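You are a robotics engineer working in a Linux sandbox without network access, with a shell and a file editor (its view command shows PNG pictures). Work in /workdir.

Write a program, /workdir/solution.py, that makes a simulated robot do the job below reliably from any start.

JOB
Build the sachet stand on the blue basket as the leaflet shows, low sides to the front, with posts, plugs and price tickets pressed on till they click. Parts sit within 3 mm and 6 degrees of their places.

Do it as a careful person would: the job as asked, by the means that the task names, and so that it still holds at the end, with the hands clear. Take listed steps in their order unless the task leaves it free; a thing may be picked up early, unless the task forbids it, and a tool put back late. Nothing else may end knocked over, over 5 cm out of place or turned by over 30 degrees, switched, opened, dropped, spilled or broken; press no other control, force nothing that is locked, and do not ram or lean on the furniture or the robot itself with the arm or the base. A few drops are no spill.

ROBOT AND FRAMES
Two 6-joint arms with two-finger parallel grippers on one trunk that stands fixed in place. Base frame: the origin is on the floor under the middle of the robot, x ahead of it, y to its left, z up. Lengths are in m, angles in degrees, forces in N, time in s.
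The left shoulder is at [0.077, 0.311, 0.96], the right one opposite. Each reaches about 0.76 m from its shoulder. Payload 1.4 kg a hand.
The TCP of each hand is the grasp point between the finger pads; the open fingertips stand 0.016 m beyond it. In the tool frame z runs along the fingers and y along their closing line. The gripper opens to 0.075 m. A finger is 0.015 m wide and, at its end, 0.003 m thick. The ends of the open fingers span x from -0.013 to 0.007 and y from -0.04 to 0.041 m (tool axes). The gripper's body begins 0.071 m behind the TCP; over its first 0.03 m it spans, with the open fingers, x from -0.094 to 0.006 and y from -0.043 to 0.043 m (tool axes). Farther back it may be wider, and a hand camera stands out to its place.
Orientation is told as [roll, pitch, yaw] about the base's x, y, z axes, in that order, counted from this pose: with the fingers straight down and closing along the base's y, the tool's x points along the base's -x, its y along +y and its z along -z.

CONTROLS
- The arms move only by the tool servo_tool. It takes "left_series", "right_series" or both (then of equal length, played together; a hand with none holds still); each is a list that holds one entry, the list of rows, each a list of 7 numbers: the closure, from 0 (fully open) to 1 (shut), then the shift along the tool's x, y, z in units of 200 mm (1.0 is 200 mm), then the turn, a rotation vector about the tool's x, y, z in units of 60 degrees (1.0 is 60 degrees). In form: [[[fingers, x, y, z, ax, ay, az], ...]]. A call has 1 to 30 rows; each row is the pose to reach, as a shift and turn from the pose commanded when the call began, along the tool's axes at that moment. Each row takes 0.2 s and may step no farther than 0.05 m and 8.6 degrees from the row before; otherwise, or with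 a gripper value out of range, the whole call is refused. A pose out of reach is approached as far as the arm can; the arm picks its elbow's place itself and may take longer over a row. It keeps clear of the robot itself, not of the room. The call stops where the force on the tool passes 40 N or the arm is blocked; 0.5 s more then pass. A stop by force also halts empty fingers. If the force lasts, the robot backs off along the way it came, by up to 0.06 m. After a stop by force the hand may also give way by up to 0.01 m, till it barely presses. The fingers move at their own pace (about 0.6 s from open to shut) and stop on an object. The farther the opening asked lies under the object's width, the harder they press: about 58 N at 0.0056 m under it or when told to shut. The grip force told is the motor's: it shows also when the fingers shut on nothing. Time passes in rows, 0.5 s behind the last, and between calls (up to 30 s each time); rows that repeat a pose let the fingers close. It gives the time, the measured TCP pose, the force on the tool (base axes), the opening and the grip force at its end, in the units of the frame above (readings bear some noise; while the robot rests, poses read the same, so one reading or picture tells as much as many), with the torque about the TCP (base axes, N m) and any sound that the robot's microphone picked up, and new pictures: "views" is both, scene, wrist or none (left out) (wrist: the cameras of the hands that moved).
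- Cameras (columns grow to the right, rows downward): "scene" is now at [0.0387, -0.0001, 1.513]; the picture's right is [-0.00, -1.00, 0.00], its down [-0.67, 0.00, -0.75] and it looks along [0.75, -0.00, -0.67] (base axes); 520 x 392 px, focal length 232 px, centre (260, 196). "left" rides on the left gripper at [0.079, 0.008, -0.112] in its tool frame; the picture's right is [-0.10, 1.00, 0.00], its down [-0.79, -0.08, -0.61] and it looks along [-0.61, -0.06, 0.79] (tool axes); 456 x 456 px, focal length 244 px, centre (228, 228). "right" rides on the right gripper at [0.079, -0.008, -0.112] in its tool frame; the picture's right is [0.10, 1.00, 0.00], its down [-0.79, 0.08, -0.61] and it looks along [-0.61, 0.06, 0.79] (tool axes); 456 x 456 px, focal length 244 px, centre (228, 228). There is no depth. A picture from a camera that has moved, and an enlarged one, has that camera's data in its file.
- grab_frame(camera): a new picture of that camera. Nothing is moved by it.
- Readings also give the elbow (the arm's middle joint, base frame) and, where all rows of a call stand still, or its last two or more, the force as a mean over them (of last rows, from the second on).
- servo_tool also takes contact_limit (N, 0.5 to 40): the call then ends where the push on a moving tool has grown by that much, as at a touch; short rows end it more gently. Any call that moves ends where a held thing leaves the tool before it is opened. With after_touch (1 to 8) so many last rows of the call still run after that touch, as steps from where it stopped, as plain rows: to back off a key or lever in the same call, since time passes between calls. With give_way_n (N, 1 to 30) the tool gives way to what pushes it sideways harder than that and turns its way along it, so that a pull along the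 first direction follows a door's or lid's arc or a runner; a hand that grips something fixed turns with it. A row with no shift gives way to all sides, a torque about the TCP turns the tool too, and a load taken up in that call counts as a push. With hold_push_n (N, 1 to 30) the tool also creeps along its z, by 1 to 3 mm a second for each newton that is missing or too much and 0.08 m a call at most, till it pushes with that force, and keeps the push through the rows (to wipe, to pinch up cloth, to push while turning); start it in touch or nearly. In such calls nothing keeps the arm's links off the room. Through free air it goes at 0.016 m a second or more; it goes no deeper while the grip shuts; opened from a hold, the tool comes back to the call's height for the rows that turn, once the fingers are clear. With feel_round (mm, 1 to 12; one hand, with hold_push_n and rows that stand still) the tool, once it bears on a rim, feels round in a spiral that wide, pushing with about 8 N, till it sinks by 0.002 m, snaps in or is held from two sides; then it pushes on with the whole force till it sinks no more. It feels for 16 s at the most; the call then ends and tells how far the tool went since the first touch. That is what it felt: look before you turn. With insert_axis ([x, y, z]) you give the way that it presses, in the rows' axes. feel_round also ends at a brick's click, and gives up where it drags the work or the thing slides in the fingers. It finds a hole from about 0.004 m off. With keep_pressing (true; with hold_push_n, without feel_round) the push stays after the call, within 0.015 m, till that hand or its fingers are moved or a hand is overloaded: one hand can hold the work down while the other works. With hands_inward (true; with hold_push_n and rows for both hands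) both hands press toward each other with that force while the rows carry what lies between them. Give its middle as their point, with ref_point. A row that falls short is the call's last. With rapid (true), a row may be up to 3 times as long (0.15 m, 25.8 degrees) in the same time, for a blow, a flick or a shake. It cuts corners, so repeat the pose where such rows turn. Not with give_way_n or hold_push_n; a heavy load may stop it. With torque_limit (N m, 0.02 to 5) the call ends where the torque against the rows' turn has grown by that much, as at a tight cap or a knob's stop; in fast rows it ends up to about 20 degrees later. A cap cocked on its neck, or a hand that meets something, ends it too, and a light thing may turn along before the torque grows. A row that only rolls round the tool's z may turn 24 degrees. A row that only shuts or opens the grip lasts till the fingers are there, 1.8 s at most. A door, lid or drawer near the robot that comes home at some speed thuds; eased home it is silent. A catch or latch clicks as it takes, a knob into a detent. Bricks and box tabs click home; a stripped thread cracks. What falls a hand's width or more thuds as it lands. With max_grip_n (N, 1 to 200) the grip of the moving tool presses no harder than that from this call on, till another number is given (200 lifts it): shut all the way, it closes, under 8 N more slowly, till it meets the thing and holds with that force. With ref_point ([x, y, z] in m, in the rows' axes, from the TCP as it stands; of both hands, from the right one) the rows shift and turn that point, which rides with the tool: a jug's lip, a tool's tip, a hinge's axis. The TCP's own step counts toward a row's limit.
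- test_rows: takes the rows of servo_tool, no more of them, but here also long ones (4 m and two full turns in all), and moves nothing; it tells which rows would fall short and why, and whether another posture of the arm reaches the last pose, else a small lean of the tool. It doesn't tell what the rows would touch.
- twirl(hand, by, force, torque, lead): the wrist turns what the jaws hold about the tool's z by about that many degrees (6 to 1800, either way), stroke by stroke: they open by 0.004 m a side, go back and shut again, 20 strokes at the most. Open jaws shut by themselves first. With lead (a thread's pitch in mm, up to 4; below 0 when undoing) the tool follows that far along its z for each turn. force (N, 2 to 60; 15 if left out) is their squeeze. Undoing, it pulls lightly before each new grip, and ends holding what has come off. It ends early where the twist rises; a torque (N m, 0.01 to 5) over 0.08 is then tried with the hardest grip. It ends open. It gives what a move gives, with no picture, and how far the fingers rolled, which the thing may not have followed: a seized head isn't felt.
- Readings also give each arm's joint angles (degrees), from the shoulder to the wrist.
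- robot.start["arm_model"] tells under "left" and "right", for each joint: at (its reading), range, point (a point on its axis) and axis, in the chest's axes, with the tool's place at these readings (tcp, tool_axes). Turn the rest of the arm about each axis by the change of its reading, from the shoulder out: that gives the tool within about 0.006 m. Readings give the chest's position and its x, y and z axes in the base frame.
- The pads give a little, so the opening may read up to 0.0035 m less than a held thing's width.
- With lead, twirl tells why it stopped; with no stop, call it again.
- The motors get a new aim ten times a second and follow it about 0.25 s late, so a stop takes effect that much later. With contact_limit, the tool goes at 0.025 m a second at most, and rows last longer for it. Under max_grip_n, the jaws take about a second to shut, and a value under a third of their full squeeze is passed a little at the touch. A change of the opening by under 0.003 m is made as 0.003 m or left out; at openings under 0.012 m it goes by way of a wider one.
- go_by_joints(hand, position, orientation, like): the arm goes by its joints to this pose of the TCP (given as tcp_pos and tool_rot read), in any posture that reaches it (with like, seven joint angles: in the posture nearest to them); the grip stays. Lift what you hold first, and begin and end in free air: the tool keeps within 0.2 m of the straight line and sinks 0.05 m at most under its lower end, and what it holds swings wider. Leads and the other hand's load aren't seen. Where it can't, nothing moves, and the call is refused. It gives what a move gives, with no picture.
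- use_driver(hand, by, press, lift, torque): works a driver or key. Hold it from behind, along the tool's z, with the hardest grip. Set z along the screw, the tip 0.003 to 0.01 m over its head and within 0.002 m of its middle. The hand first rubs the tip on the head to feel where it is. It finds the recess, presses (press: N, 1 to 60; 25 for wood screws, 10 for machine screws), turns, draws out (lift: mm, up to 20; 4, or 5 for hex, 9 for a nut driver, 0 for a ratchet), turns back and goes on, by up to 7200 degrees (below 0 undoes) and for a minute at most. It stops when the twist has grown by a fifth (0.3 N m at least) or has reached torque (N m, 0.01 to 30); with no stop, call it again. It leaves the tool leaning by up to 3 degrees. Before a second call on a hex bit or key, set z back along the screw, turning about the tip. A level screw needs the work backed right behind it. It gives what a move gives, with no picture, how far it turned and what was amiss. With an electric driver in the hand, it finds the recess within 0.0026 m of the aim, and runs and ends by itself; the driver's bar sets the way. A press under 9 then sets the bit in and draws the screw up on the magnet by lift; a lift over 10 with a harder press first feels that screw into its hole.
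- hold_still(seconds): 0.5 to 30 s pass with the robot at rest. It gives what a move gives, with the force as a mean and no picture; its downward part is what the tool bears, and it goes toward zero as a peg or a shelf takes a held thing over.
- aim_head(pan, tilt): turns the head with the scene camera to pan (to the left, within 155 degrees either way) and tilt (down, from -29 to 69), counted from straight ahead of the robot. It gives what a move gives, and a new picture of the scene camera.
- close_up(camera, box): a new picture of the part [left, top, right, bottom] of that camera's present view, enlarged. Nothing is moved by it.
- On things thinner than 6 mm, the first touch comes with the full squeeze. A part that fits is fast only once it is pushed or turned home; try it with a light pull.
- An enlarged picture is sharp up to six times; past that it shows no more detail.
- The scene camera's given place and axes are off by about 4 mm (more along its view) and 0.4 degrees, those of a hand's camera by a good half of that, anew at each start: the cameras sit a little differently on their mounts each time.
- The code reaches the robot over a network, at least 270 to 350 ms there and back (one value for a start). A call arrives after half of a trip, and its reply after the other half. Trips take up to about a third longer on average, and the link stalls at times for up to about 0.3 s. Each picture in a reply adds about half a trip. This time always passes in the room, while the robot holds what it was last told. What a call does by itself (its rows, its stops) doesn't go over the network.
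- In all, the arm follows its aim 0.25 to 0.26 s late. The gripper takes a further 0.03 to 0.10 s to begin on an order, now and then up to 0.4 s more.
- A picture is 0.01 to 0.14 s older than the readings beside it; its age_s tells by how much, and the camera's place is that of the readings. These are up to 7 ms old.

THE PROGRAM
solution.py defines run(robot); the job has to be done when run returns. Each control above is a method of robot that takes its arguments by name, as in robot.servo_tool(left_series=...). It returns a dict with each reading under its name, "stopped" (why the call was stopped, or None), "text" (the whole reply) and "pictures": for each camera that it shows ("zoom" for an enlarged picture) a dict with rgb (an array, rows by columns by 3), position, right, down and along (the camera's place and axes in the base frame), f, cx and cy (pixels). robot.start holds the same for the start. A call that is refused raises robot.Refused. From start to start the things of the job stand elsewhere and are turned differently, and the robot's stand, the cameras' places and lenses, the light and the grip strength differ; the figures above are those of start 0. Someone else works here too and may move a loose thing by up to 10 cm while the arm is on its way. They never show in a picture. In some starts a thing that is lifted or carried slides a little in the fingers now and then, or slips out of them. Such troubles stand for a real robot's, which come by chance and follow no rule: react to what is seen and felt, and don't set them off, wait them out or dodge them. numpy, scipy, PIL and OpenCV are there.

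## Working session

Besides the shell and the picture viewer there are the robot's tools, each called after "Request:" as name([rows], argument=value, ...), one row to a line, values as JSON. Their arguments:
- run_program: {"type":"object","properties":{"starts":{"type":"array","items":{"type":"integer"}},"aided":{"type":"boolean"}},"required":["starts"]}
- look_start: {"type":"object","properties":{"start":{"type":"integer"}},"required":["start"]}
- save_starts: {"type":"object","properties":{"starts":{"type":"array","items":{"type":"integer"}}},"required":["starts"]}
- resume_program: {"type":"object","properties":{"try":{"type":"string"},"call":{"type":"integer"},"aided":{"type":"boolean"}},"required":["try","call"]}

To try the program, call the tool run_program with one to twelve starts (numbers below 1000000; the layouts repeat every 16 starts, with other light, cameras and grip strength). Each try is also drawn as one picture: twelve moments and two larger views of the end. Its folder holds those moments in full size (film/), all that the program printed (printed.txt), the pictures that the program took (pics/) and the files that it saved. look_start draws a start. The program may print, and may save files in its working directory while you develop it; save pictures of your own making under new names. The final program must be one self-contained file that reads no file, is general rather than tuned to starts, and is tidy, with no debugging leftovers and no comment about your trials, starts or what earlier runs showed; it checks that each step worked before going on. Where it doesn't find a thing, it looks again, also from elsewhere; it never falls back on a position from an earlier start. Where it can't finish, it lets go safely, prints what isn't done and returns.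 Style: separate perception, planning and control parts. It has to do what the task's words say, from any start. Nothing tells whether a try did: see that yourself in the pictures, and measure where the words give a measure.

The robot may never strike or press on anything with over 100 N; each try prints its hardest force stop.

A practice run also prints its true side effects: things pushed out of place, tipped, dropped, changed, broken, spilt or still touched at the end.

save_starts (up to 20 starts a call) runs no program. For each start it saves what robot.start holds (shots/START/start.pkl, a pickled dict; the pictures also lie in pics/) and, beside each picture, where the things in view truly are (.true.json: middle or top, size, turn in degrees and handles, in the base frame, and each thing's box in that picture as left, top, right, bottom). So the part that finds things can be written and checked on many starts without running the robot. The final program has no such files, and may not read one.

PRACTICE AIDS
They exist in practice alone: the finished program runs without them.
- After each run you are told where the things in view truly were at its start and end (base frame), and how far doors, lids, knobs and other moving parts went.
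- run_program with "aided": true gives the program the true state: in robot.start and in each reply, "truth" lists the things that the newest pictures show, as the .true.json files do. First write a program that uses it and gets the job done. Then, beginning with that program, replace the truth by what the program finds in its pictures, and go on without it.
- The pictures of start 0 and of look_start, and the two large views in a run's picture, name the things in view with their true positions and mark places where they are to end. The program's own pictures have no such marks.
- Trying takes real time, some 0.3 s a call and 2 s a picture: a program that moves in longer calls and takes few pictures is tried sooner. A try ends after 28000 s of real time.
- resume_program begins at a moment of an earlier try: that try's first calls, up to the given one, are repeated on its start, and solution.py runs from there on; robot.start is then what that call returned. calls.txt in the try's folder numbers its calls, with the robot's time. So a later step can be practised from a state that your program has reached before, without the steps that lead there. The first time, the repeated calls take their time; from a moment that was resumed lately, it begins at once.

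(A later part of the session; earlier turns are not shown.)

```bash
cd /workdir && cat src/40_control.py
```

```text
# ======================================================================================
# Control
# ======================================================================================

class Stopped(Trouble):
    """A move ended early."""


class Arm:
    """Moves one soft arm. All aims are joint angles; the commands lead them by the joints' play."""

    STIFFNESS = np.array([76.0, 76.0, 76.0, 9.5, 9.5, 9.5])
    PLAY = np.array([0.31, 1.02, 0.44, 0.44, 0.51, 0.44]) * DEG
    DROOP = np.array([0.0, -0.2, 0.0, -0.05, 0.0, 0.0]) * DEG
    NUDGE = np.array([0.06, 0.12, 0.15, 0.2, 0.25, 0.25]) * DEG
    BACKLASH = np.array([0.1, 0, 0, 0, 0, 0]) * DEG
    FLEX = 0.055
    WIDEST = 75 * MM
    NO_LOAD = (0.0, np.zeros(3))

    def __init__(self, robot, hand):
        self.robot, self.hand, self.side = robot, hand, hand.side
        self.partner = None
        self.command, self.adrift = forward(self.side, hand.q), True
        self.motors, self.lag = hand.q, np.zeros(6)
        self.load = self.NO_LOAD
        self.closure = 0.0
        self.clicked = False

    @property
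    def aim(self):
        return inverse(self.side, self.command)

    def send(self, commands, **options):
        """Plays joint commands, one a row. A stop leaves the commands of both arms adrift."""
        self.anchor()
        for first in range(0, len(commands), 30):
            batch = np.clip([bent(q) for q in commands[first:first + 30]], *JOINT_RANGE.T)
            steps = [to_vector(inv(self.command) @ forward(self.side, q)) for q in batch]
            rows = [[self.closure, *(step / np.repeat([0.2, 60 * DEG], 3)).tolist()] for step in steps]
            try:
                reply = self.robot.servo_tool(**{self.side + "_series": [rows]}, **options)
            except self.robot.Refused as refusal:
                raise Stopped(f"a move was refused: {refusal}") from refusal
            if reply["stopped"]:
                self.adrift = self.partner.adrift = True
                self._take_in(reply, [inverse(self.side, read_pose(reply, self.side))])
                raise Stopped(reply["stopped"])
            self._take_in(reply, batch)

    def anchor(self):
        """Sets the command anew where it is no longer known exactly."""
        if self.adrift:
            T = forward(self.side, self.hand.q)
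            angles = Rotation.from_matrix(T[:3, :3] @ FINGERS_DOWN).as_euler("xyz", degrees=True).tolist()
            with contextlib.suppress(self.robot.Refused):
                reply = self.robot.go_by_joints(hand=self.side, position=T[:3, 3].tolist(), orientation=angles)
                self._take_in(reply, [self.hand.q])
                self.adrift = bool(reply["stopped"])

    def _take_in(self, reply, commands):
        """Reads a reply. The links lag behind the motors by their flex and their backlash."""
        motors = inverse(self.side, read_pose(reply, self.side))
        went = motors - self.motors
        for q in commands:
            went = np.where(np.abs(commands[-1] - q) > DEG, commands[-1] - q, went)
        self.lag = np.clip(self.lag + 0.7 * went, -self.BACKLASH, self.BACKLASH)
        self.motors, self.command = motors, forward(self.side, commands[-1])
        self.hand.moved(motors - self.lag - self.FLEX * (commands[-1] - motors), reply[self.side + "_grip_width"])
        self.clicked |= "snap" in str(reply.get("heard"))

    def glide(self, commands, pace, **options):
        """Leads the command through joint positions at `pace` degrees a row, easing into the last."""
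        route = np.array([self.aim, *commands])
        way = np.r_[0, np.cumsum(np.abs(np.diff(route, axis=0)) @ LEVERS + 1e-9)] / DEG
        strides = [0.0]
        while sum(strides) < way[-1]:
            strides.append(min(pace, 0.12 + 1.7 * strides[-1]))
        at = np.cumsum(strides[::-1]) / sum(strides) * way[-1]
        self.send(np.column_stack([np.interp(at, way, joint) for joint in route.T]), **options)

    def follow(self, route, pace=3.5, play=PLAY):
        """Moves through joint positions, taking up each joint's play as it turns round."""
        commands, q = [], self.hand.q
        lead = np.clip(self.aim - q - self.sag(q), -2.5 * self.PLAY, 2.5 * self.PLAY)
        for goal in route:
            way = np.sign(goal - q)
            lead = lead + way * np.maximum(play - way * lead, 0) * ramp(np.abs(goal - q), 0, self.NUDGE)
            commands += [q + lead + self.sag(q), goal + lead + self.sag(goal)]
            q = goal
        self.glide(commands, pace)

    def line(self, T, pace=1.0, play=PLAY):
        """Moves the hand straight to a true pose."""
        start = self.hand.world
        count = 1 + int(np.linalg.norm(T[:3, 3] - start[:3, 3]) / (15 * MM))
        self.follow([self.hand.joints_for(between(start, T, k / count)) for k in range(1, count + 1)], pace, play)

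    def shift(self, mm, pace=1.0):
        self.line(shift_mm(*mm) @ self.hand.world, pace)

    def settle(self, T, within, points=((0, 0, 0),)):
        """Creeps to a true pose till `points` (in the hand's axes) are `within` mm of their places."""
        play = 0.85 * self.PLAY
        for attempt in range(9):
            miss = (apply(T, points) - apply(self.hand.world, points)) / MM
            twist = to_vector(inv(T) @ self.hand.world)[3:]
            worst = max(np.hypot(*miss.T[:2]).max() / within, abs(miss[:, 2].mean()) / 1.4, np.abs(twist).max() / DEG)
            if worst < 1 + 0.12 * attempt:
                return
            self.adrift |= attempt == 5 and worst > 4
            goal = T @ from_vector(np.r_[0, 0, 0, np.clip(twist, -0.15 * DEG, 0.15 * DEG)])
            goal[:3, 3] += (apply(T, points) - apply(goal, points)).mean(0)
            before, wanted = self.hand.q, self.hand.joints_for(goal)
            self.line(goal, 0.7, play)
            overshoot = np.sign(wanted - before) * (self.hand.q - wanted)
            play = np.maximum(play - np.maximum(overshoot, 0), 0.3 * self.PLAY)

    def sag(self, q):
        """The lead that bears the arm and its load."""
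        return self.DROOP + self.yielding(q, self.load[0] * UP, self.load[1])

    def yielding(self, q, force, point):
        """How far the joints give under a force at a point given in the hand's axes."""
        push = self.hand.pose_at(q)[:3, :3].T @ force
        return jacobian(self.side, q).T @ np.r_[push, np.cross(point, push)] / self.STIFFNESS

    def bear(self, T, force, point):
        """Pushes with a force through a point, on something that keeps the hand at the true pose T."""
        q = self.hand.joints_for(T)
        way = np.sign(np.round((self.hand.joints_for(pose(None, 3 * MM * unit(force)) @ T) - q) / self.NUDGE))
        self.glide([q + self.sag(q) + self.PLAY * way + self.yielding(q, force, point)], 1.5)

    def press(self, point, hardest=23, leeway=8):
        """Presses straight down through a point of the hand, harder and harder till it clicks, gives way
        or slides more than `leeway` mm aside."""
        T = self.hand.world.copy()
        with contextlib.suppress(Stopped):
            for force in (4, 7, 10, *range(13, hardest + 1, 2)):
                *aside, sunk = (apply(T, point) - apply(self.hand.world, point)) / MM
                if self.clicked or sunk > 5 + 0.25 * force or np.hypot(*aside) > leeway + 0.08 * force:
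                    break
                self.bear(T, -force * UP, point)
            self.bear(T, -0.1 * UP, point)

    def relax(self):
        """Takes all push off the hand where it stands."""
        self.glide([self.hand.q + self.sag(self.hand.q)], 3.0)

    def fingers(self, width, **options):
        self.closure = float(np.clip(1 - width / self.WIDEST, 0, 1))
        self.send([self.aim] * 2, **options)
```

```bash
cd /workdir && cat src/50_job.py
```

```text
# ======================================================================================
# The job
# ======================================================================================

class Builder:
    STILL_GRIP = spread([0.4, 0.2, 0.4], [0.3, 0.7, 0.3])
    FRESH_GRIP = spread([1.5, 0.5, 1.5], [1.2, 2, 1.2])
    CARRIED_GRIP = spread([2, 0.5, 2], [2, 4, 2])
    PATIENCE = 7
    TAPS = ((0, 0), (-1, 0), (1, 0), (-0.5, 1.2), (0.5, -1.2), (-2, 0), (2, 0))

    def __init__(self, robot):
        self.bench = Bench()
        self.hands = [Hand(side, robot.start) for side in HANDS]
        self.arms = {hand: Arm(robot, hand) for hand in self.hands}
        for arm, partner in itertools.permutations(self.arms.values()):
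            arm.partner = partner
        self.eyes = Eyes(robot, self.bench, self.hands)
        self.done = 0
        self.home = self.plan = self.relay = None
        self.setbacks = 0

    def get_ready(self):
        for arm in self.arms.values():
            arm.follow([inverse(arm.side, rest_pose(arm.side))])
        self.eyes.survey()
        for hand in self.hands:
            self.insist(self.meet, hand)

    def meet(self, hand):
        side = 1 if hand.side == "left" else -1
        self.travel(hand, pose(tool_axes(-15 * side, 8), (0.42, 0.22 * side - 0.03, 0.91)))
        if not self.eyes.meet(hand):
            raise Trouble(f"the {hand.side} hand's camera does not show the kit")

    def take_stock(self):
        """Takes the hands out of the way and looks where everything is."""
        for hand in self.hands:
            self.park(hand)
        self.eyes.survey()

    def park(self, hand):
        if np.linalg.norm((hand.world - rest_pose(hand.side))[:3, 3]) > 0.05:
            self._go(hand, rest_pose(hand.side))

    def travel(self, hand, goal):
        for other in self.hands:
            if other is not hand and not self.bench.group(other):
                self.park(other)
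        self._go(hand, goal)

    def _go(self, hand, goal):
        arm, carried = self.arms[hand], self.bench.group(hand)
        obstacles = [thing for thing in self.eyes.known() if thing not in carried] + arm.partner.hand.bodies
        sweep = Sweep(hand, hand.width, obstacles, carried)
        if sweep.room(hand.world) < 0.8:
            up, back = shift_mm(0, 0, 35) @ hand.world, hand.world @ shift_mm(0, 0, -35)
            arm.line(up if carried or sweep.room(up) > min(sweep.room(back), 0.8) else back)
        route = plan_route(sweep, goal)
        if route is None:
            raise Trouble(f"there is no free way for the {hand.side} hand")
        arm.follow(route[1:])

    def build(self):
        for kind, colour, bearer, at in list(leaflet_steps())[self.done:]:
            parts = [thing for thing in self.bench.things
                     if (thing.kind, thing.colour) == (kind, colour) and not thing.rides_on(self.bench.stand)]
            part = min(parts, key=lambda part: part.world[1, 3])
            self.insist(self.mount, part, self.bench.baskets[bearer], shift_mm(*at))
            self.done += 1
            self.insist(self.put_stand_back)
        self.take_stock()

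    def insist(self, action, *arguments):
        """Carries out an action; after trouble it looks at everything again and tries anew."""
        for self.setbacks in itertools.count():
            try:
                if self.eyes.unsure:
                    self.take_stock()
                return action(*arguments)
            except Trouble as trouble:
                self.eyes.unsure = True
                self.check_grips()
                if self.setbacks == self.PATIENCE:
                    raise
                print(f"{trouble}; looking again")

    def check_grips(self):
        for hand, arm in self.arms.items():
            for part in self.bench.group(hand):
                with contextlib.suppress(Stopped):
                    arm.fingers(0)
                if hand.width < 0.8 * MM:
                    print(f"the {part.name} has slipped out of the {hand.side} hand")
                    arm.load = Arm.NO_LOAD
                    part.attach(None)
                    self.eyes.missing.add(part)

    def mount(self, part, bearer, seat):
        if bearer.root in self.eyes.missing:
            raise Trouble(f"the {bearer.root.name} was not found")
        if part.root not in self.hands:
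            if part.root in self.eyes.missing or self.setbacks > 1:
                self.seek(part)
            plan = self.choose(part, bearer, seat)
            part.local = part.local @ plan.source_turn
            self.pick(part, plan)
        if part.root is not self.plan.hand:
            self.hand_over(part, self.relay)
        self.place(part.root, part, bearer, seat @ self.plan.seat_turn)

    def seek(self, part):
        """Looks closely for a part, from the head and from a hand, wherever it may have got to."""
        for place, overview in self.eyes.sightings(part):
            hand, views = self.hands[int(place[1] < 0)], [overview]
            for T in list(lookouts(hand, place, self.eyes.known())):
                self.travel(hand, T)
                views.append(self.eyes.still(hand, place, 4 * part.ball[1] + 0.06))
            if self.eyes.recognise(part, views, place):
                return
        if part.root in self.eyes.missing:
            raise Trouble(f"the {part.name} was not found")

    def choose(self, part, bearer, seat):
        """Plans a part's way to its seat, sliding a basket first where that helps; gives the plan for picking it up."""
        def best_plan():
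            return plan_move(part, bearer.world @ seat, self.hands, self.eyes.known(), self.bench.stand)

        self.plan = best_plan()
        if self.plan.cost > 2 * EASY_MOVE and lean_of(part.world) < 45:
            slide = plan_help(part, bearer, seat, self.hands, self.bench, self.plan.cost)
            if slide.handle:
                self.slide(slide)
                self.plan = best_plan()
        if self.plan is not NO_PLAN:
            return self.plan
        self.relay = None if part.parent else plan_relay(part, bearer.world @ seat, self.hands, self.eyes.known())
        if not self.relay:
            raise Trouble(f"no hand can take the {part.name}")
        self.plan = self.relay.second
        return self.relay.first

    def put_stand_back(self):
        stand = self.bench.stand
        if self.home is not None and np.linalg.norm((stand.world - self.home)[:3, 3]) > 35 * MM:
            slide = plan_slide(stand, self.home, self.hands, self.bench)
            if slide is NO_SLIDE:
                raise Trouble("the stand cannot be slid back")
            self.slide(slide)

    def slide(self, slide):
        """Slides a basket, with all that it bears, over the table."""
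        handle, basket, hand = slide.handle, slide.handle.parent, slide.plan.hand
        arm, kind = self.arms[hand], slide.plan.kind
        if basket is self.bench.stand and self.home is None:
            self.home = basket.world
        handle.local = handle.local @ slide.plan.source_turn
        self.take_hold(handle, slide.plan)
        held = inv(hand.world) @ basket.world
        arm.line(slide.goal @ inv(held), 0.5)
        arm.relax()
        arm.fingers(kind.opening * MM)
        moved = hand.world @ held
        basket.put(on_table(*moved[:2, 3], yaw_of(moved)))
        basket.doubt = spread([5, 5, 0], [0, 0, 3])
        arm.line(standing_off(kind, hand.world, kind.overlap + 28))
        self.eyes.look(hand, self.close_views(hand, basket), [basket])

    def take_hold(self, part, plan):
        hand, arm, kind, eyes = plan.hand, self.arms[plan.hand], plan.kind, self.eyes

        def at(mm):
            return standing_off(kind, part.world @ plan.grasp, mm)

        arm.fingers(kind.opening * MM)
        self.travel(hand, at(kind.overlap + 28))
        eyes.look(hand, [eyes.hand_view(hand)], [part])
        if joint_room(hand.joints_for(at(0))) < 5:
            raise Trouble(f"the {part.name} is out of the {hand.side} hand's reach")
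        arm.settle(at(kind.overlap + 8), 2.0)
        arm.line(at(5))
        eyes.look(hand, [eyes.hand_view(hand)], [part], search=False)
        arm.settle(at(0), 1.0)
        if np.ptp(apply(part.world, part.corners)[:, 2]) < 8 * MM:
            arm.bear(at(0), -3 * UP, FINGERTIP)
        arm.fingers(0)
        if not -3.5 < hand.width / MM - kind.width < 1.5 or hand.width < 0.8 * MM:
            arm.fingers(kind.opening * MM)
            raise Trouble(f"the fingers did not close on the {part.name}")

    def grip(self, part, plan):
        """Takes hold of a part, which rides on the hand from then on."""
        hand = plan.hand
        self.take_hold(part, plan)
        if part.root not in self.hands:
            part.source = part.resting_place()
        hand.grip.local = np.eye(4)
        part.attach(hand.grip)
        part.local[1, 3] -= (part.local @ plan.grasp)[1, 3]
        self.arms[hand].load = (plan.kind.weight, apply(part.local, part.ball[0]))

    def pick(self, part, plan):
        hand, arm, eyes = plan.hand, self.arms[plan.hand], self.eyes
        self.grip(part, plan)
        eyes.look(hand, [eyes.hand_view(hand)], slack={hand.grip: self.FRESH_GRIP}, search=False)
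        start = hand.world
        for rise in (8, plan.kind.depth + 4, plan.kind.depth + 30):
            arm.line(shift_mm(0, 0, rise) @ start)
        eyes.look(hand, self.close_views(hand, part), [part], {hand.grip: self.CARRIED_GRIP})

    def hand_over(self, part, relay):
        """Passes a part from the hand that picked it up to the one that can put it in."""
        giver, arm, second = relay.first.hand, self.arms[relay.first.hand], relay.second
        self.travel(giver, relay.meeting @ inv(part.world) @ giver.world)
        self.eyes.look(giver, self.close_views(giver, part), [part], {giver.grip: self.CARRIED_GRIP})
        self.grip(part, second._replace(kind=second.kind._replace(back=99), grasp=second.source_turn @ second.grasp))
        arm.load = Arm.NO_LOAD
        arm.fingers(relay.first.kind.opening * MM)
        arm.line(giver.world @ shift_mm(0, 0, -50))
        self.eyes.look(second.hand, self.close_views(second.hand, part), [part], {second.hand.grip: self.CARRIED_GRIP})

    def close_views(self, hand, part):
        whole = self.eyes.hand_view(hand)
        centre = apply(part.world, (0, 0, 15 * MM))
        if part.ball[1] > 0.05:
            return [whole, self.eyes.scene_view(centre, 4.5)]
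        return [whole, self.eyes.hand_view(hand, whole, centre, 3), self.eyes.scene_view(centre, 6)]

    def place(self, hand, part, bearer, seat):
        """Puts a held part in its seat. It has to click there or, if it is not of that kind, be seen to sit."""
        arm, kind = self.arms[hand], KINDS[part.kind]
        arm.clicked = False
        self.insert(hand, part, bearer, seat)
        if kind.shoulder:
            arm.press(apply(inv(hand.world), part.world[:3, 3]))
        self.release(hand, part, bearer, seat)
        if not arm.clicked:
            self.eyes.look(hand, self.close_views(hand, part), [part], {part: spread([1, 1, 4], 2)})
            miss = to_vector(inv(seat) @ part.local)
            if kind.shoulder:
                self.tamp(hand, part)
                if not arm.clicked:
                    raise Trouble(f"the {part.name} did not click")
            elif np.linalg.norm(miss[:3]) > 2.5 * MM or np.linalg.norm(miss[3:5]) > 4 * DEG:
                raise Trouble(f"the {part.name} does not sit in its place")
        part.local = seat.copy()

    def release(self, hand, part, bearer, seat):
        arm, kind = self.arms[hand], KINDS[part.kind]
        arm.load = Arm.NO_LOAD
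        arm.relax()
        arm.fingers(max(kind.opening * MM, hand.width + 10 * MM))
        part.parent, part.local = bearer, seat.copy()
        arm.shift((0, 0, kind.overlap + 16))

    def insert(self, hand, part, bearer, seat):
        """Lowers a held part into its seat; where it lands on a rim, it is lifted and aimed a little aside."""
        arm, kind, eyes = self.arms[hand], KINDS[part.kind], self.eyes
        feet = np.array([(x, y, 0) for x, y in kind.feet]) * MM
        way_in, aim = {"divider": (-6, 1.4), "ticket": (0, -0.3)}.get(part.kind, (0, 0))

        def held():
            return inv(hand.world) @ part.world

        def at(*mm):
            return bearer.world @ shift_mm(*mm) @ seat @ inv(held())

        def offset():
            return (apply(inv(bearer.world), part.world[:3, 3]) - seat[:3, 3]) / MM

        def entered():
            return offset()[2] < kind.depth - 4.5

        self.travel(hand, at(way_in, 0, kind.depth + 28))
        eyes.look(hand, [eyes.hand_view(hand)], [part, bearer], {hand.grip: self.CARRIED_GRIP})
        arm.line(at(way_in, 0, kind.depth + 10))
        for x, y in self.TAPS:
            eyes.look(hand, self.close_views(hand, part), [part, bearer], {hand.grip: self.FRESH_GRIP}, search=False)
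            arm.settle(at(x + aim, y, kind.depth + 3.5), kind.within, apply(held(), feet))
            for way in (7, 4, 3):
                if not entered():
                    arm.shift((0, 0, -way), 0.5)
            if not entered() and offset()[2] < kind.depth - 1.2:
                arm.bear(hand.world, -6 * UP, apply(held(), (0, inv(held())[1, 3], 0)))
            if entered():
                break
            arm.relax()
            arm.line(at(0, 0, kind.depth + 8))
        else:
            raise Trouble(f"the {part.name} does not find its way in")
        for left in (12, 2.5, 4.5):
            if offset()[2] > left:
                arm.shift((0, 0, -min(offset()[2] - 0.5, 12)), 0.7)
        if offset()[2] > 7:
            raise Trouble(f"the {part.name} sticks on its way in")
        for _ in range(3 if kind.shoulder and not arm.clicked else 0):
            eyes.look(hand, [eyes.hand_view(hand)], slack={hand.grip: self.STILL_GRIP}, search=False)
            x, y, z = offset()
            if abs(x) > 3.5 or abs(z) > 7:
                raise Trouble(f"the {part.name} went down beside its place")
            if part.kind != "ticket" or abs(y) < 1.5:
                break
            arm.settle(at(x, 0, z + 1), 0.8)

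    def tamp(self, hand, part):
        """Pushes a part home with the fingertips on its shoulder, where a grip would slide."""
        arm, kind = self.arms[hand], KINDS[part.kind]
        T = hand.world.copy()
        T[:3, 3] += apply(part.world, (0, 0, kind.shoulder * MM)) - apply(T, FINGERTIP)
        arm.settle(shift_mm(0, 0, 6) @ T, 1.0)
        arm.fingers((11 if part.kind == "post" else 4) * MM)
        arm.line(shift_mm(0, 0, -1) @ T, 0.5)
        arm.press(FINGERTIP, 33, 2.5)
        arm.shift((0, 0, 30))

    def give_up(self):
        """Puts back what the hands hold and takes them out of the way."""
        for hand in self.hands:
            for part in self.bench.group(hand):
                with contextlib.suppress(Trouble):
                    self.insist(self.put_back, hand, part)
        for action in (self.put_stand_back, self.take_stock):
            with contextlib.suppress(Trouble):
                self.insist(action)

    def put_back(self, hand, part):
        if part.root is hand:
            self.insert(hand, part, part.source.parent or Frame("table"), part.source.local)
            self.release(hand, part, part.source.parent, part.source.local)


def run(robot):
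    builder = Builder(robot)
    try:
        builder.get_ready()
        builder.build()
        print("the stand is built")
    except (Trouble, robot.Refused) as trouble:
        print(f"cannot go on: {trouble}")
        for kind, colour, bearer, _ in list(leaflet_steps())[builder.done:]:
            print(f"not done: {colour} {kind} on the {bearer} basket")
        builder.give_up()
```

```bash
cd /workdir && cp -r src bak/src_021 && cat show.sh && cat dev.py && cat exp/opt_drop.py && ls runs/021_start6 | head -20 && ls runs/019_start19 | head
```

```text
#!/bin/bash
# show.sh run from to : printed.txt between steps, compact
awk -v a="$2" -v b="$3" '/^=== step/{s=$3} s!=""&&s>=a&&s<=b' runs/$1/printed.txt | sed -E 's/ +/ /g; s/\[ /[/g; s/ \]/]/g; s/ p[0-9]+ [0-9.]+s//; s/\| [a-z ]{5,6} +(0\.[6-9]|1\.0)[0-9]\/[0-9]+ 0\.[0-9] ?//g; s/\| [a-z ]{5,6} +0.00\/0 0.0 ?//g; s/-0\.([] ])/0\1/g; s/\.([] ])/\1/g; s/,//g' | cut -c1-220
# ---- development hooks ----
import pickle as _pk, time as _tm, traceback as _tb, os as _os
np.set_printoptions(suppress=True, precision=2, linewidth=200)
_D = dict(call=0, pic=0, log=[], n=0, truth=[])
class _Rec:
    def __init__(s, robot): s._r = robot; s.start = robot.start; s.Refused = robot.Refused
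    def __getattr__(s, name):
        def f(**kw):
            r = getattr(s._r, name)(**kw); _D['call'] += 1
            if r.get('pictures'): _D['pic'] += 1
            if r.get('truth'): _D['truth'] = r['truth']
            _D['log'].append((name, kw, {**r, 'pictures': {k: {**p, 'rgb': None} for k, p in r.get('pictures', {}).items()}}))
            if 'time' in r: _D['last'] = r
            extra = [l for l in r['text'].split('\n') if any(w in l for w in ('sound', 'click', 'thud', 'heard', 'short', 'left the', 'reach'))]
            if r['stopped'] or extra: print('   !! call', _D['call'], r['stopped'] or '', extra)
            return r
        return f
def _overlay(fit, view, k=1.5):
    im = (255 * (np.clip(view.rgb, 0, 255)[:, :, ::-1] / 255) ** 0.8).astype(np.uint8)
    im = cv2.resize(im, None, fx=k, fy=k, interpolation=cv2.INTER_CUBIC)
    for e, h in fit.matches:
        if e.view is view:
            uv = (view.project(apply(e.body.world, e.points))[0] + 0.5) * k - 0.5
            for q, ok in zip(uv, h): cv2.circle(im, (int(q[0] * 16), int(q[1] * 16)), 16, (255, 255, 0) if ok else (255, 0, 255), -1, cv2.LINE_AA, 4)
    return im
_run0 = Fit.run
def _run(s, *a, **k):
    t = _tm.process_time(); _run0(s, *a, **k); _D['n'] += 1
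    if not s.views: return s
    ims = [_overlay(s, v) for v in s.views]; H = max(i.shape[0] for i in ims)
    cv2.imwrite('fit%03d.jpg' % _D['n'], np.hstack([np.pad(i, ((0, H - i.shape[0]), (0, 4), (0, 0))) for i in ims]))
    out = []
    for f, a0 in zip(s.frames, s.anchors):
        v = to_vector(inv(a0) @ f.local); b = [x for x in s.bodies if x.rides_on(f)]
        sh, n = s.support(*b) if b else (0, 0)
        if isinstance(f, Thing): out.append('%s %.2f/%d %.1f' % (f.name[:6], sh, n, np.linalg.norm(v[:3]) * 1e3))
        else: out.append('%s %s%s' % (f.name, np.round(v[:3] * 1e3, 1), np.round(v[3:] / DEG, 1)) + (' %.2f/%d' % (sh, n) if n and not isinstance(f, Hand) else ''))
    print('   fit%03d c%d p%d %.1fs %.2f/%d |' % (_D['n'], _D['call'], _D['pic'], _tm.process_time() - t, *s.support()), ' | '.join(out))
    return s
Fit.run = _run
_job = run
def run(robot):
    t = _tm.time()
    try: _job(_Rec(robot))
    except Exception: print(_tb.format_exc())
    _pk.dump((dict(robot.start), _D['log']), open('log.pkl', 'wb'))
    print('calls', _D['call'], 'pics', _D['pic'], 'real %.0f s' % (_tm.time() - t), 'cpu %.0f' % _tm.process_time(), ' ' * 2500)
if 'Builder' in globals():
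    _LAST = globals().get('_LAST', 99)
    def _restore(h): h._believe(h.state)
    def _dump(b):
        fr = b.bench.things + [h.grip for h in b.hands]
        return dict(call=_D['call'], b={k: v for k, v in vars(b).items() if k in ('done', 'home')},
            things=[(t.local, t.doubt, None if t.parent is None else fr.index(t.parent)) for t in b.bench.things],
            hands=[({k: getattr(h, k) for k in ('state', 'covariance', 'gain', 'q', 'seen_at', 'width')}, h.camera.local, h.grip.local,
                    {k: getattr(b.arms[h], k) for k in ('command', 'load', 'closure', 'adrift', 'motors', 'lag')}) for h in b.hands],
            eyes=({k: getattr(b.eyes, k) for k in ('camera_doubt', 'gain')}, {**b.eyes.whole, 'rgb': None}, b.eyes.head.local, b.eyes.camera.local, [fr.index(t) for t in b.eyes.missing]))
    def _load(b, d):
        fr = b.bench.things + [h.grip for h in b.hands]; vars(b).update(d['b'])
        for t, (l, c, p) in zip(b.bench.things, d['things']): t.local, t.doubt, t.parent = l.copy(), c, None if p is None else fr[p]
        for h, (v, c, g, a) in zip(b.hands, d['hands']):
            vars(h).update({k: np.copy(x) if isinstance(x, np.ndarray) else x for k, x in v.items()}); h.camera.local, h.grip.local = c, g; vars(b.arms[h]).update(a); _restore(h)
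        v, w, b.eyes.head.local, b.eyes.camera.local, m = d['eyes']; vars(b.eyes).update(v)
        b.eyes.whole = {**w, 'rgb': np.zeros((392, 520, 3))}; b.eyes.missing = {fr[k] for k in m}
    _init0 = Builder.__init__
    def _init(s, robot):
        _D['b'] = s
        if '_SNAP' not in globals(): return _init0(s, robot)
        import base64
        d = _pk.loads(base64.b64decode(_SNAP)); _D['call'] = d['call']; _D['last'] = d['last']
        pic = dict(right=[1, 0, 0], down=[0, 1, 0], along=[0, 0, 1], position=[0, 0, 0])
        robot.start = {**d['last'], 'pictures': dict(left=pic, right=pic)}
        _init0(s, robot); _load(s, d); s.get_ready = lambda: None
    Builder.__init__ = _init
    def _snap(name):
        with open('snaps.pkl', 'ab') as f: _pk.dump((name, {**_dump(_D['b']), 'pic': _D['pic'], 'last': {k: v for k, v in _D['last'].items() if k not in ('pictures', 'text', 'truth')}}), f)
    _mount0 = Builder.mount
    def _mount(s, part, bearer, seat, *a, **k):
        print('=== step', s.done, part.name, 'call', _D['call'], 'time', _D['last']['time'], 'cpu %.0f' % _tm.process_time())
        _snap('step%d' % s.done); _D['part'] = (part, bearer, seat)
        if s.done >= _LAST: raise RuntimeError('dev stop')
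        return _mount0(s, part, bearer, seat, *a, **k)
    Builder.mount = _mount
    _look0 = Eyes.look
    def _look(s, *a, **k):
        _snap('fit%03d' % (_D['n'] + 1)); r = _look0(s, *a, **k); _say('seen'); return r
    Eyes.look = _look
    _survey0 = Eyes.survey
    def _survey(s, *a, **k):
        if s.whole: _snap('survey%d' % _D['call'])
        r = _survey0(s, *a, **k); print('   survey: missing', [t.name for t in s.missing]); return r
    Eyes.survey = _survey
    def _say(tag, arm=None):
        if 'part' not in _D: return
        part, bearer, seat = _D['part']; M = inv(bearer.world @ seat) @ part.world
        if np.linalg.norm(M[:3, 3]) > 0.045: return
        yaw = (yaw_of(M) + KINDS[part.kind].symmetry / 2) % KINDS[part.kind].symmetry - KINDS[part.kind].symmetry / 2
        print('     %s c%d' % (tag, _D['call']), np.round(M[:3, 3] / MM, 1), np.round([M[0, 2] / DEG, M[1, 2] / DEG, yaw], 1), 'F', _D['last'][arm.side + '_force'] if arm else '')
    def _hook(name):
        f0 = getattr(Arm, name)
        def f(s, *a, **k):
            c = _D['call']; r = f0(s, *a, **k)
            if name == 'settle':
                m = to_vector(inv(a[0]) @ s.hand.world); print('   settle', _D['call'] - c, np.round(a[0][:3, :3] @ m[:3] / MM, 1), np.round(m[3:] / DEG, 1))
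            if name == 'fingers' and a[0] == 0: print('   width', s.hand.width)
            _say(name + (' %.0f' % np.linalg.norm(a[1]) if name == 'bear' else ''), s); return r
        setattr(Arm, name, f)
    for _n in ('settle', 'shift', 'bear', 'fingers'): _hook(_n)
    _hold0 = Builder.take_hold
    def _hold(s, part, plan):
        hand, grasp = plan.hand, plan.grasp
        print('   hold', hand.side, part.name, 'tilt %.0f' % (180 - lean_of(grasp)), 'hd %.0f' % yaw_of(grasp @ pose(turn('y', 180))), np.round(grasp[:3, 3] / MM), 'w', plan.kind.width, 'q', np.round(hand.joints_for(part.world @ grasp) / DEG))
        return _hold0(s, part, plan)
    _rec0 = Eyes.recognise
    def _rec(s, part, views, place):
        _snap('rec%d' % _D['call']); Fit.run = _run0
        _pk.dump((part.name, place, [(np.clip(v.rgb, 0, 255).astype(np.uint8), v.camera.world, v.f, v.centre) for v in views]), open('rec%d.pkl' % _D['call'], 'wb'))
        r = _rec0(s, part, views, place); Fit.run = _run
        print('   recognise c%d' % _D['call'], r, len(views), 'views', np.round(place / MM), '->', np.round(apply(part.world, part.ball[0]) / MM), 'lean %.0f' % lean_of(part.world), part.parent and part.parent.name)
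        Fit(views, [part], s.known(), {part: spread(0.01, 0.01)}).run(False)
        return r
    Eyes.recognise = _rec
    Builder.take_hold = _hold
_ORDER=globals().get('_ORDER',[0,1,2,3,17,4,18])
_dropped=set()
_place0=Builder.place
def _place(self,hand,part,bearer,seat):
    arm=self.arms[hand]
    if self.done not in _dropped:
        _dropped.add(self.done)
        share=max(_RNG[0].uniform(-0.15,0.7),0)
        goal=shift_mm(0,0,60)@bearer.world@seat@inv(part.world)@hand.world
        if share:
            arm.shift((0,0,_RNG[0].uniform(10,40))); self._go(hand,between(hand.world,goal,share))
            arm.line(hand.world@pose(turn('y',_RNG[0].normal()*8)@turn('x',_RNG[0].normal()*5)))
        print('   DROP share %.2f at'%share,apply(part.world,part.ball[0]),'c',_D['call'])
        arm.fingers(KINDS[part.kind].opening*MM)
        raise Stopped('test drop')
    if part.kind=='plug' and len(_ORDER)<19:
        self.insert(hand,part,bearer,seat); self.release(hand,part,bearer,seat); return
    return _place0(self,hand,part,bearer,seat)
Builder.place=_place
_RNG=[0]
def _build(self):
    _RNG[0]=np.random.default_rng(int(abs(self.bench.stand.world[0,3])*1e6))
    steps=list(leaflet_steps())
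    for n in _ORDER:
        kind,colour,bearer,at=steps[n]; self.done=n
        if kind=='plug': bearer='green'
        part=min([t for t in self.bench.things if (t.kind,t.colour)==(kind,colour) and (t.parent is None or t.parent.colour=='wood')],key=lambda p:p.world[1,3])
        try: self.insist(self.mount,part,self.bench.baskets[bearer],shift_mm(*at)); print('RESULT ok',n,self.setbacks)
        except Trouble as e:
            print('RESULT failed',n,e); self.give_up()
            if part in self.eyes.missing: self.bench.things.remove(part); self.eyes.missing.remove(part)
Builder.build=_build
Builder.PATIENCE=3
calls.txt
film.png
fit001.jpg
fit002.jpg
fit003.jpg
fit004.jpg
fit005.jpg
fit006.jpg
fit007.jpg
fit008.jpg
fit009.jpg
fit010.jpg
fit011.jpg
fit012.jpg
fit013.jpg
fit014.jpg
fit015.jpg
fit016.jpg
fit017.jpg
fit018.jpg
calls.txt
film.png
fit001.jpg
fit002.jpg
fit003.jpg
fit004.jpg
fit005.jpg
fit006.jpg
fit007.jpg
fit008.jpg
```

```bash
cd /workdir && for s in 0 3 6; do echo "##### $s"; grep -nE "again|!!|Error|^=== step|RESULT|DROP|recognise|slipped|cannot" runs/021_start$s/printed.txt | cut -c1-170 | head -70; done
```

```text
##### 0
19:=== step 0 blue ticket call 20 time 78.3 cpu 34
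28:   DROP share 0.54 at [ 0.54 -0.04  0.84] c 49
30:the blue ticket has slipped out of the left hand
31:test drop; looking again
42:=== step 0 blue ticket call 61 time 171.5 cpu 39
45:   recognise c73 False 3 views [ 493. -105.  769.] -> [541. -44. 838.] lean 1 None
49:   recognise c80 True 3 views [533. -38. 752.] -> [544. -40. 745.] lean 89 None
82:   !! call 136  ['heard: snap']
87:RESULT ok 0 1
88:=== step 1 white divider call 140 time 402.5 cpu 90
97:   DROP share 0.30 at [ 0.56 -0.22  0.86] c 161
99:the white divider has slipped out of the right hand
100:test drop; looking again
111:=== step 1 white divider call 172 time 477.7 cpu 97
114:   recognise c186 True 3 views [ 525. -296.  774.] -> [ 557. -224.  787.] lean 0 None
185:the white divider does not find its way in; looking again
201:=== step 1 white divider call 309 time 785.1 cpu 140
233:the white divider sticks on its way in; looking again
249:=== step 1 white divider call 363 time 916.9 cpu 152
322:RESULT failed 1 the white divider does not find its way in
362:the white divider sticks on its way in; looking again
363:   !! call 537  ['heard: thud']
399:=== step 2 blue post call 568 time 1475.6 cpu 227
408:   DROP share 0.05 at [0.51 0.16 0.87] c 592
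410:the blue post has slipped out of the right hand
411:test drop; looking again
427:=== step 2 blue post call 604 time 1570.3 cpu 240
430:   recognise c615 False 3 views [497. 185. 789.] -> [508. 164. 867.] lean 15 None
434:   recognise c621 True 3 views [468.  89. 753.] -> [471.  90. 749.] lean 90 None
463:the blue post went down beside its place; looking again
479:=== step 2 blue post call 719 time 2050.4 cpu 355
484:the blue post is not where it was; looking again
500:=== step 2 blue post call 735 time 2109.1 cpu 367
508:RESULT failed 2 the blue basket is not where it was
541:   !! call 774 stopped in row 5 (right hand): the force on the tool passed its limit at 40 N (the readings are from after the stop); the commanded pose is now the mea
543:stopped in row 5 (right hand): the force on the tool passed its limit at 40 N (the readings are from after the stop); the commanded pose is now the measured one; look
573:   !! call 798 stopped in row 7 (right hand): the force on the tool passed its limit at 48 N (the readings are from after the stop); the commanded pose is now the mea
575:stopped in row 7 (right hand): the force on the tool passed its limit at 48 N (the readings are from after the stop); the commanded pose is now the measured one; look
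605:   !! call 822 stopped in row 7 (right hand): the force on the tool passed its limit at 40 N (the readings are from after the stop); the commanded pose is now the mea
607:stopped in row 7 (right hand): the force on the tool passed its limit at 40 N (the readings are from after the stop); the commanded pose is now the measured one; look
637:   !! call 846 stopped in row 7 (right hand): the force on the tool passed its limit at 40 N (the readings are from after the stop); the commanded pose is now the mea
707:AttributeError: 'Frame' object has no attribute 'colour'
##### 3
17:=== step 0 blue ticket call 19 time 78.3 cpu 36
26:   DROP share 0.04 at [ 0.47 -0.13  0.84] c 40
28:the blue ticket has slipped out of the right hand
29:test drop; looking again
40:=== step 0 blue ticket call 50 time 141.6 cpu 41
43:   recognise c61 True 3 views [ 467. -134.  769.] -> [ 467. -133.  769.] lean 1 ticket rack
66:   !! call 95  ['heard: snap']
71:RESULT ok 0 1
72:=== step 1 white divider call 99 time 243.7 cpu 48
81:   DROP share 0.09 at [ 0.49 -0.27  0.87] c 119
82:   !! call 120  ['heard: thud']
84:the white divider has slipped out of the right hand
85:test drop; looking again
96:=== step 1 white divider call 129 time 305.6 cpu 53
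99:   recognise c143 True 3 views [ 482. -290.  774.] -> [ 495. -281.  762.] lean 62 None
101:no hand can take the white divider; looking again
112:=== step 1 white divider call 150 time 355.7 cpu 75
115:   recognise c164 True 3 views [ 482. -290.  774.] -> [ 495. -281.  762.] lean 62 None
117:no hand can take the white divider; looking again
128:=== step 1 white divider call 171 time 409.6 cpu 100
131:   recognise c185 True 3 views [ 482. -290.  774.] -> [ 495. -281.  762.] lean 62 None
133:RESULT failed 1 no hand can take the white divider
154:=== step 2 blue post call 198 time 470.0 cpu 128
163:   DROP share 0.50 at [ 0.57 -0.01  0.86] c 218
165:the blue post has slipped out of the right hand
166:test drop; looking again
177:=== step 2 blue post call 228 time 541.7 cpu 135
180:   recognise c239 False 3 views [485. 130. 789.] -> [574.  -5. 861.] lean 6 None
182:the blue post was not found; looking again
193:=== step 2 blue post call 247 time 594.8 cpu 156
196:   recognise c258 False 3 views [485. 130. 789.] -> [574.  -5. 861.] lean 6 None
198:the blue post was not found; looking again
209:=== step 2 blue post call 266 time 651.9 cpu 182
212:   recognise c277 False 3 views [485. 130. 789.] -> [574.  -5. 861.] lean 6 None
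214:RESULT failed 2 the blue post was not found
235:=== step 3 blue post call 291 time 716.1 cpu 212
244:   DROP share 0.00 at [0.47 0.17 0.83] c 314
246:the blue post has slipped out of the right hand
247:test drop; looking again
258:=== step 3 blue post call 325 time 793.5 cpu 220
261:   recognise c336 True 3 views [469. 167. 789.] -> [470. 208. 770.] lean 91 None
292:   !! call 399  ['heard: snap']
297:RESULT ok 3 1
298:=== step 17 white plug call 403 time 1019.9 cpu 302
307:   DROP share 0.40 at [ 0.51 -0.34  0.83] c 423
309:the white plug has slipped out of the right hand
310:test drop; looking again
321:=== step 17 white plug call 433 time 1085.9 cpu 310
324:   recognise c446 False 3 views [ 470. -394.  764.] -> [ 512. -342.  833.] lean 11 None
328:   recognise c452 False 3 views [ 349. -461.  752.] -> [ 512. -342.  833.] lean 11 None
332:   recognise c459 False 3 views [462. -80. 799.] -> [ 512. -342.  833.] lean 11 None
334:the white plug was not found; looking again
345:=== step 17 white plug call 467 time 1223.1 cpu 384
348:   recognise c480 False 3 views [ 470. -394.  764.] -> [ 512. -342.  833.] lean 11 None
352:   recognise c486 False 3 views [ 349. -461.  752.] -> [ 512. -342.  833.] lean 11 None
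356:   recognise c493 False 3 views [461. -76. 799.] -> [ 512. -342.  833.] lean 11 None
358:the white plug was not found; looking again
369:=== step 17 white plug call 501 time 1364.3 cpu 462
372:   recognise c514 False 3 views [ 470. -395.  764.] -> [ 512. -342.  833.] lean 11 None
376:   recognise c520 False 3 views [ 349. -461.  752.] -> [ 512. -342.  833.] lean 11 None
380:   recognise c527 False 3 views [461. -75. 799.] -> [ 512. -342.  833.] lean 11 None
382:RESULT failed 17 the white plug was not found
403:=== step 4 blue post call 541 time 1517.4 cpu 547
412:   DROP share 0.51 at [0.55 0.13 0.87] c 561
414:the blue post has slipped out of the left hand
415:test drop; looking again
426:=== step 4 blue post call 571 time 1594.6 cpu 557
429:   recognise c582 True 3 views [452. 203. 789.] -> [436. 240. 779.] lean 179 None
490:   !! call 666 stopped in row 5 (right hand): the arm was blocked; the commanded pose is now the measured one []
492:the blue post did not click; looking again
##### 6
19:=== step 0 blue ticket call 19 time 78.0 cpu 37
28:   DROP share 0.64 at [ 0.55 -0.05  0.84] c 37
30:the blue ticket has slipped out of the right hand
31:test drop; looking again
42:=== step 0 blue ticket call 47 time 136.0 cpu 41
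45:   recognise c60 True 3 views [ 507. -125.  769.] -> [ 542. -105.  751.] lean 91 None
70:the blue ticket went down beside its place; looking again
81:=== step 0 blue ticket call 146 time 458.1 cpu 75
85:   !! call 151  ['heard: thud, thud']
94:the blue ticket went down beside its place; looking again
124:=== step 0 blue ticket call 193 time 685.6 cpu 114
130:RESULT failed 0 the blue ticket went down beside its place
160:   !! call 243 stopped in row 14 (left hand): the arm was blocked (forearm on something outside); the commanded pose is now the measured one []
161:   !! call 244  ['heard: thud, thud, thud, thud']
163:stopped in row 14 (left hand): the arm was blocked (forearm on something outside); the commanded pose is now the measured one; looking again
194:   !! call 264 stopped in row 30 (left hand): the arm was blocked (forearm on something outside); the commanded pose is now the measured one []
196:stopped in row 30 (left hand): the arm was blocked (forearm on something outside); the commanded pose is now the measured one; looking again
229:   !! call 287 stopped in row 30 (left hand): the arm was blocked (forearm on something outside); the commanded pose is now the measured one []
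231:stopped in row 30 (left hand): the arm was blocked (forearm on something outside); the commanded pose is now the measured one; looking again
267:   !! call 308 stopped in row 30 (left hand): the arm was blocked (forearm on something outside); the commanded pose is now the measured one []
331:=== step 1 white divider call 342 time 1311.0 cpu 320
340:   DROP share 0.55 at [ 0.51 -0.35  0.84] c 363
343:the white divider has slipped out of the right hand
344:test drop; looking again
380:=== step 1 white divider call 382 time 1420.9 cpu 361
383:   recognise c396 True 3 views [ 422. -339.  774.] -> [ 465. -369.  766.] lean 94 None
386:no hand can take the white divider; looking again
422:=== step 1 white divider call 413 time 1526.6 cpu 435
425:   recognise c427 True 3 views [ 423. -338.  774.] -> [ 465. -368.  766.] lean 95 None
428:no hand can take the white divider; looking again
464:=== step 1 white divider call 443 time 1631.5 cpu 507
467:   recognise c457 True 3 views [ 423. -339.  774.] -> [ 466. -369.  766.] lean 95 None
470:RESULT failed 1 no hand can take the white divider
506:   !! call 476 stopped in row 30 (left hand): the arm was blocked (forearm on something outside); the commanded pose is now the measured one []
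508:stopped in row 30 (left hand): the arm was blocked (forearm on something outside); the commanded pose is now the measured one; looking again
544:   !! call 501 stopped in row 30 (left hand): the arm was blocked (forearm on something outside); the commanded pose is now the measured one []
546:stopped in row 30 (left hand): the arm was blocked (forearm on something outside); the commanded pose is now the measured one; looking again
582:   !! call 526 stopped in row 30 (left hand): the arm was blocked (forearm on something outside); the commanded pose is now the measured one []
584:stopped in row 30 (left hand): the arm was blocked (forearm on something outside); the commanded pose is now the measured one; looking again
620:   !! call 550 stopped in row 30 (left hand): the arm was blocked (forearm on something outside); the commanded pose is now the measured one []
692:=== step 2 blue post call 587 time 2163.5 cpu 761
695:   recognise c601 False 3 views [486. 103. 788.] -> [486. 103. 788.] lean 0 post rack
699:   recognise c607 True 3 views [490.   7. 753.] -> [482.   8. 770.] lean 90 None
702:no hand can take the blue post; looking again
738:=== step 2 blue post call 625 time 2306.8 cpu 927
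741:   recognise c639 True 3 views [486. 103. 788.] -> [482.   8. 769.] lean 90 None
744:no hand can take the blue post; looking again
780:=== step 2 blue post call 657 time 2416.6 cpu 1044
783:   recognise c671 False 3 views [486. 103. 788.] -> [482.   8. 769.] lean 90 None
787:   recognise c677 True 3 views [490.   7. 753.] -> [482.   9. 770.] lean 91 None
790:no hand can take the blue post; looking again
826:=== step 2 blue post call 695 time 2566.0 cpu 1219
829:   recognise c709 True 3 views [486. 103. 788.] -> [482.   7. 769.] lean 91 None
832:RESULT failed 2 no hand can take the blue post
868:   !! call 730 stopped in row 29 (left hand): the arm was blocked (forearm on something outside); the commanded pose is now the measured one []
870:stopped in row 29 (left hand): the arm was blocked (forearm on something outside); the commanded pose is now the measured one; looking again
906:   !! call 754 stopped in row 30 (left hand): the arm was blocked (forearm on something outside); the commanded pose is now the measured one []
908:stopped in row 30 (left hand): the arm was blocked (forearm on something outside); the commanded pose is now the measured one; looking again
944:   !! call 778 stopped in row 30 (left hand): the arm was blocked (forearm on something outside); the commanded pose is now the measured one []
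946:stopped in row 30 (left hand): the arm was blocked (forearm on something outside); the commanded pose is now the measured one; looking again
982:   !! call 802 stopped in row 30 (left hand): the arm was blocked (forearm on something outside); the commanded pose is now the measured one []
1048:=== step 3 blue post call 838 time 3086.7 cpu 1502
1051:   recognise c851 False 3 views [479. 142. 788.] -> [479. 142. 788.] lean 0 post rack
1055:   recognise c858 True 3 views [571. 284. 752.] -> [572. 288. 749.] lean 91 None
1058:no hand can take the blue post; looking again
1089:=== step 3 blue post call 876 time 3224.7 cpu 1649
1092:   recognise c889 False 3 views [479. 142. 788.] -> [572. 288. 749.] lean 91 None
1096:   recognise c896 True 3 views [571. 284. 752.] -> [572. 288. 748.] lean 90 None
1099:no hand can take the blue post; looking again
1130:=== step 3 blue post call 914 time 3360.4 cpu 1796
```

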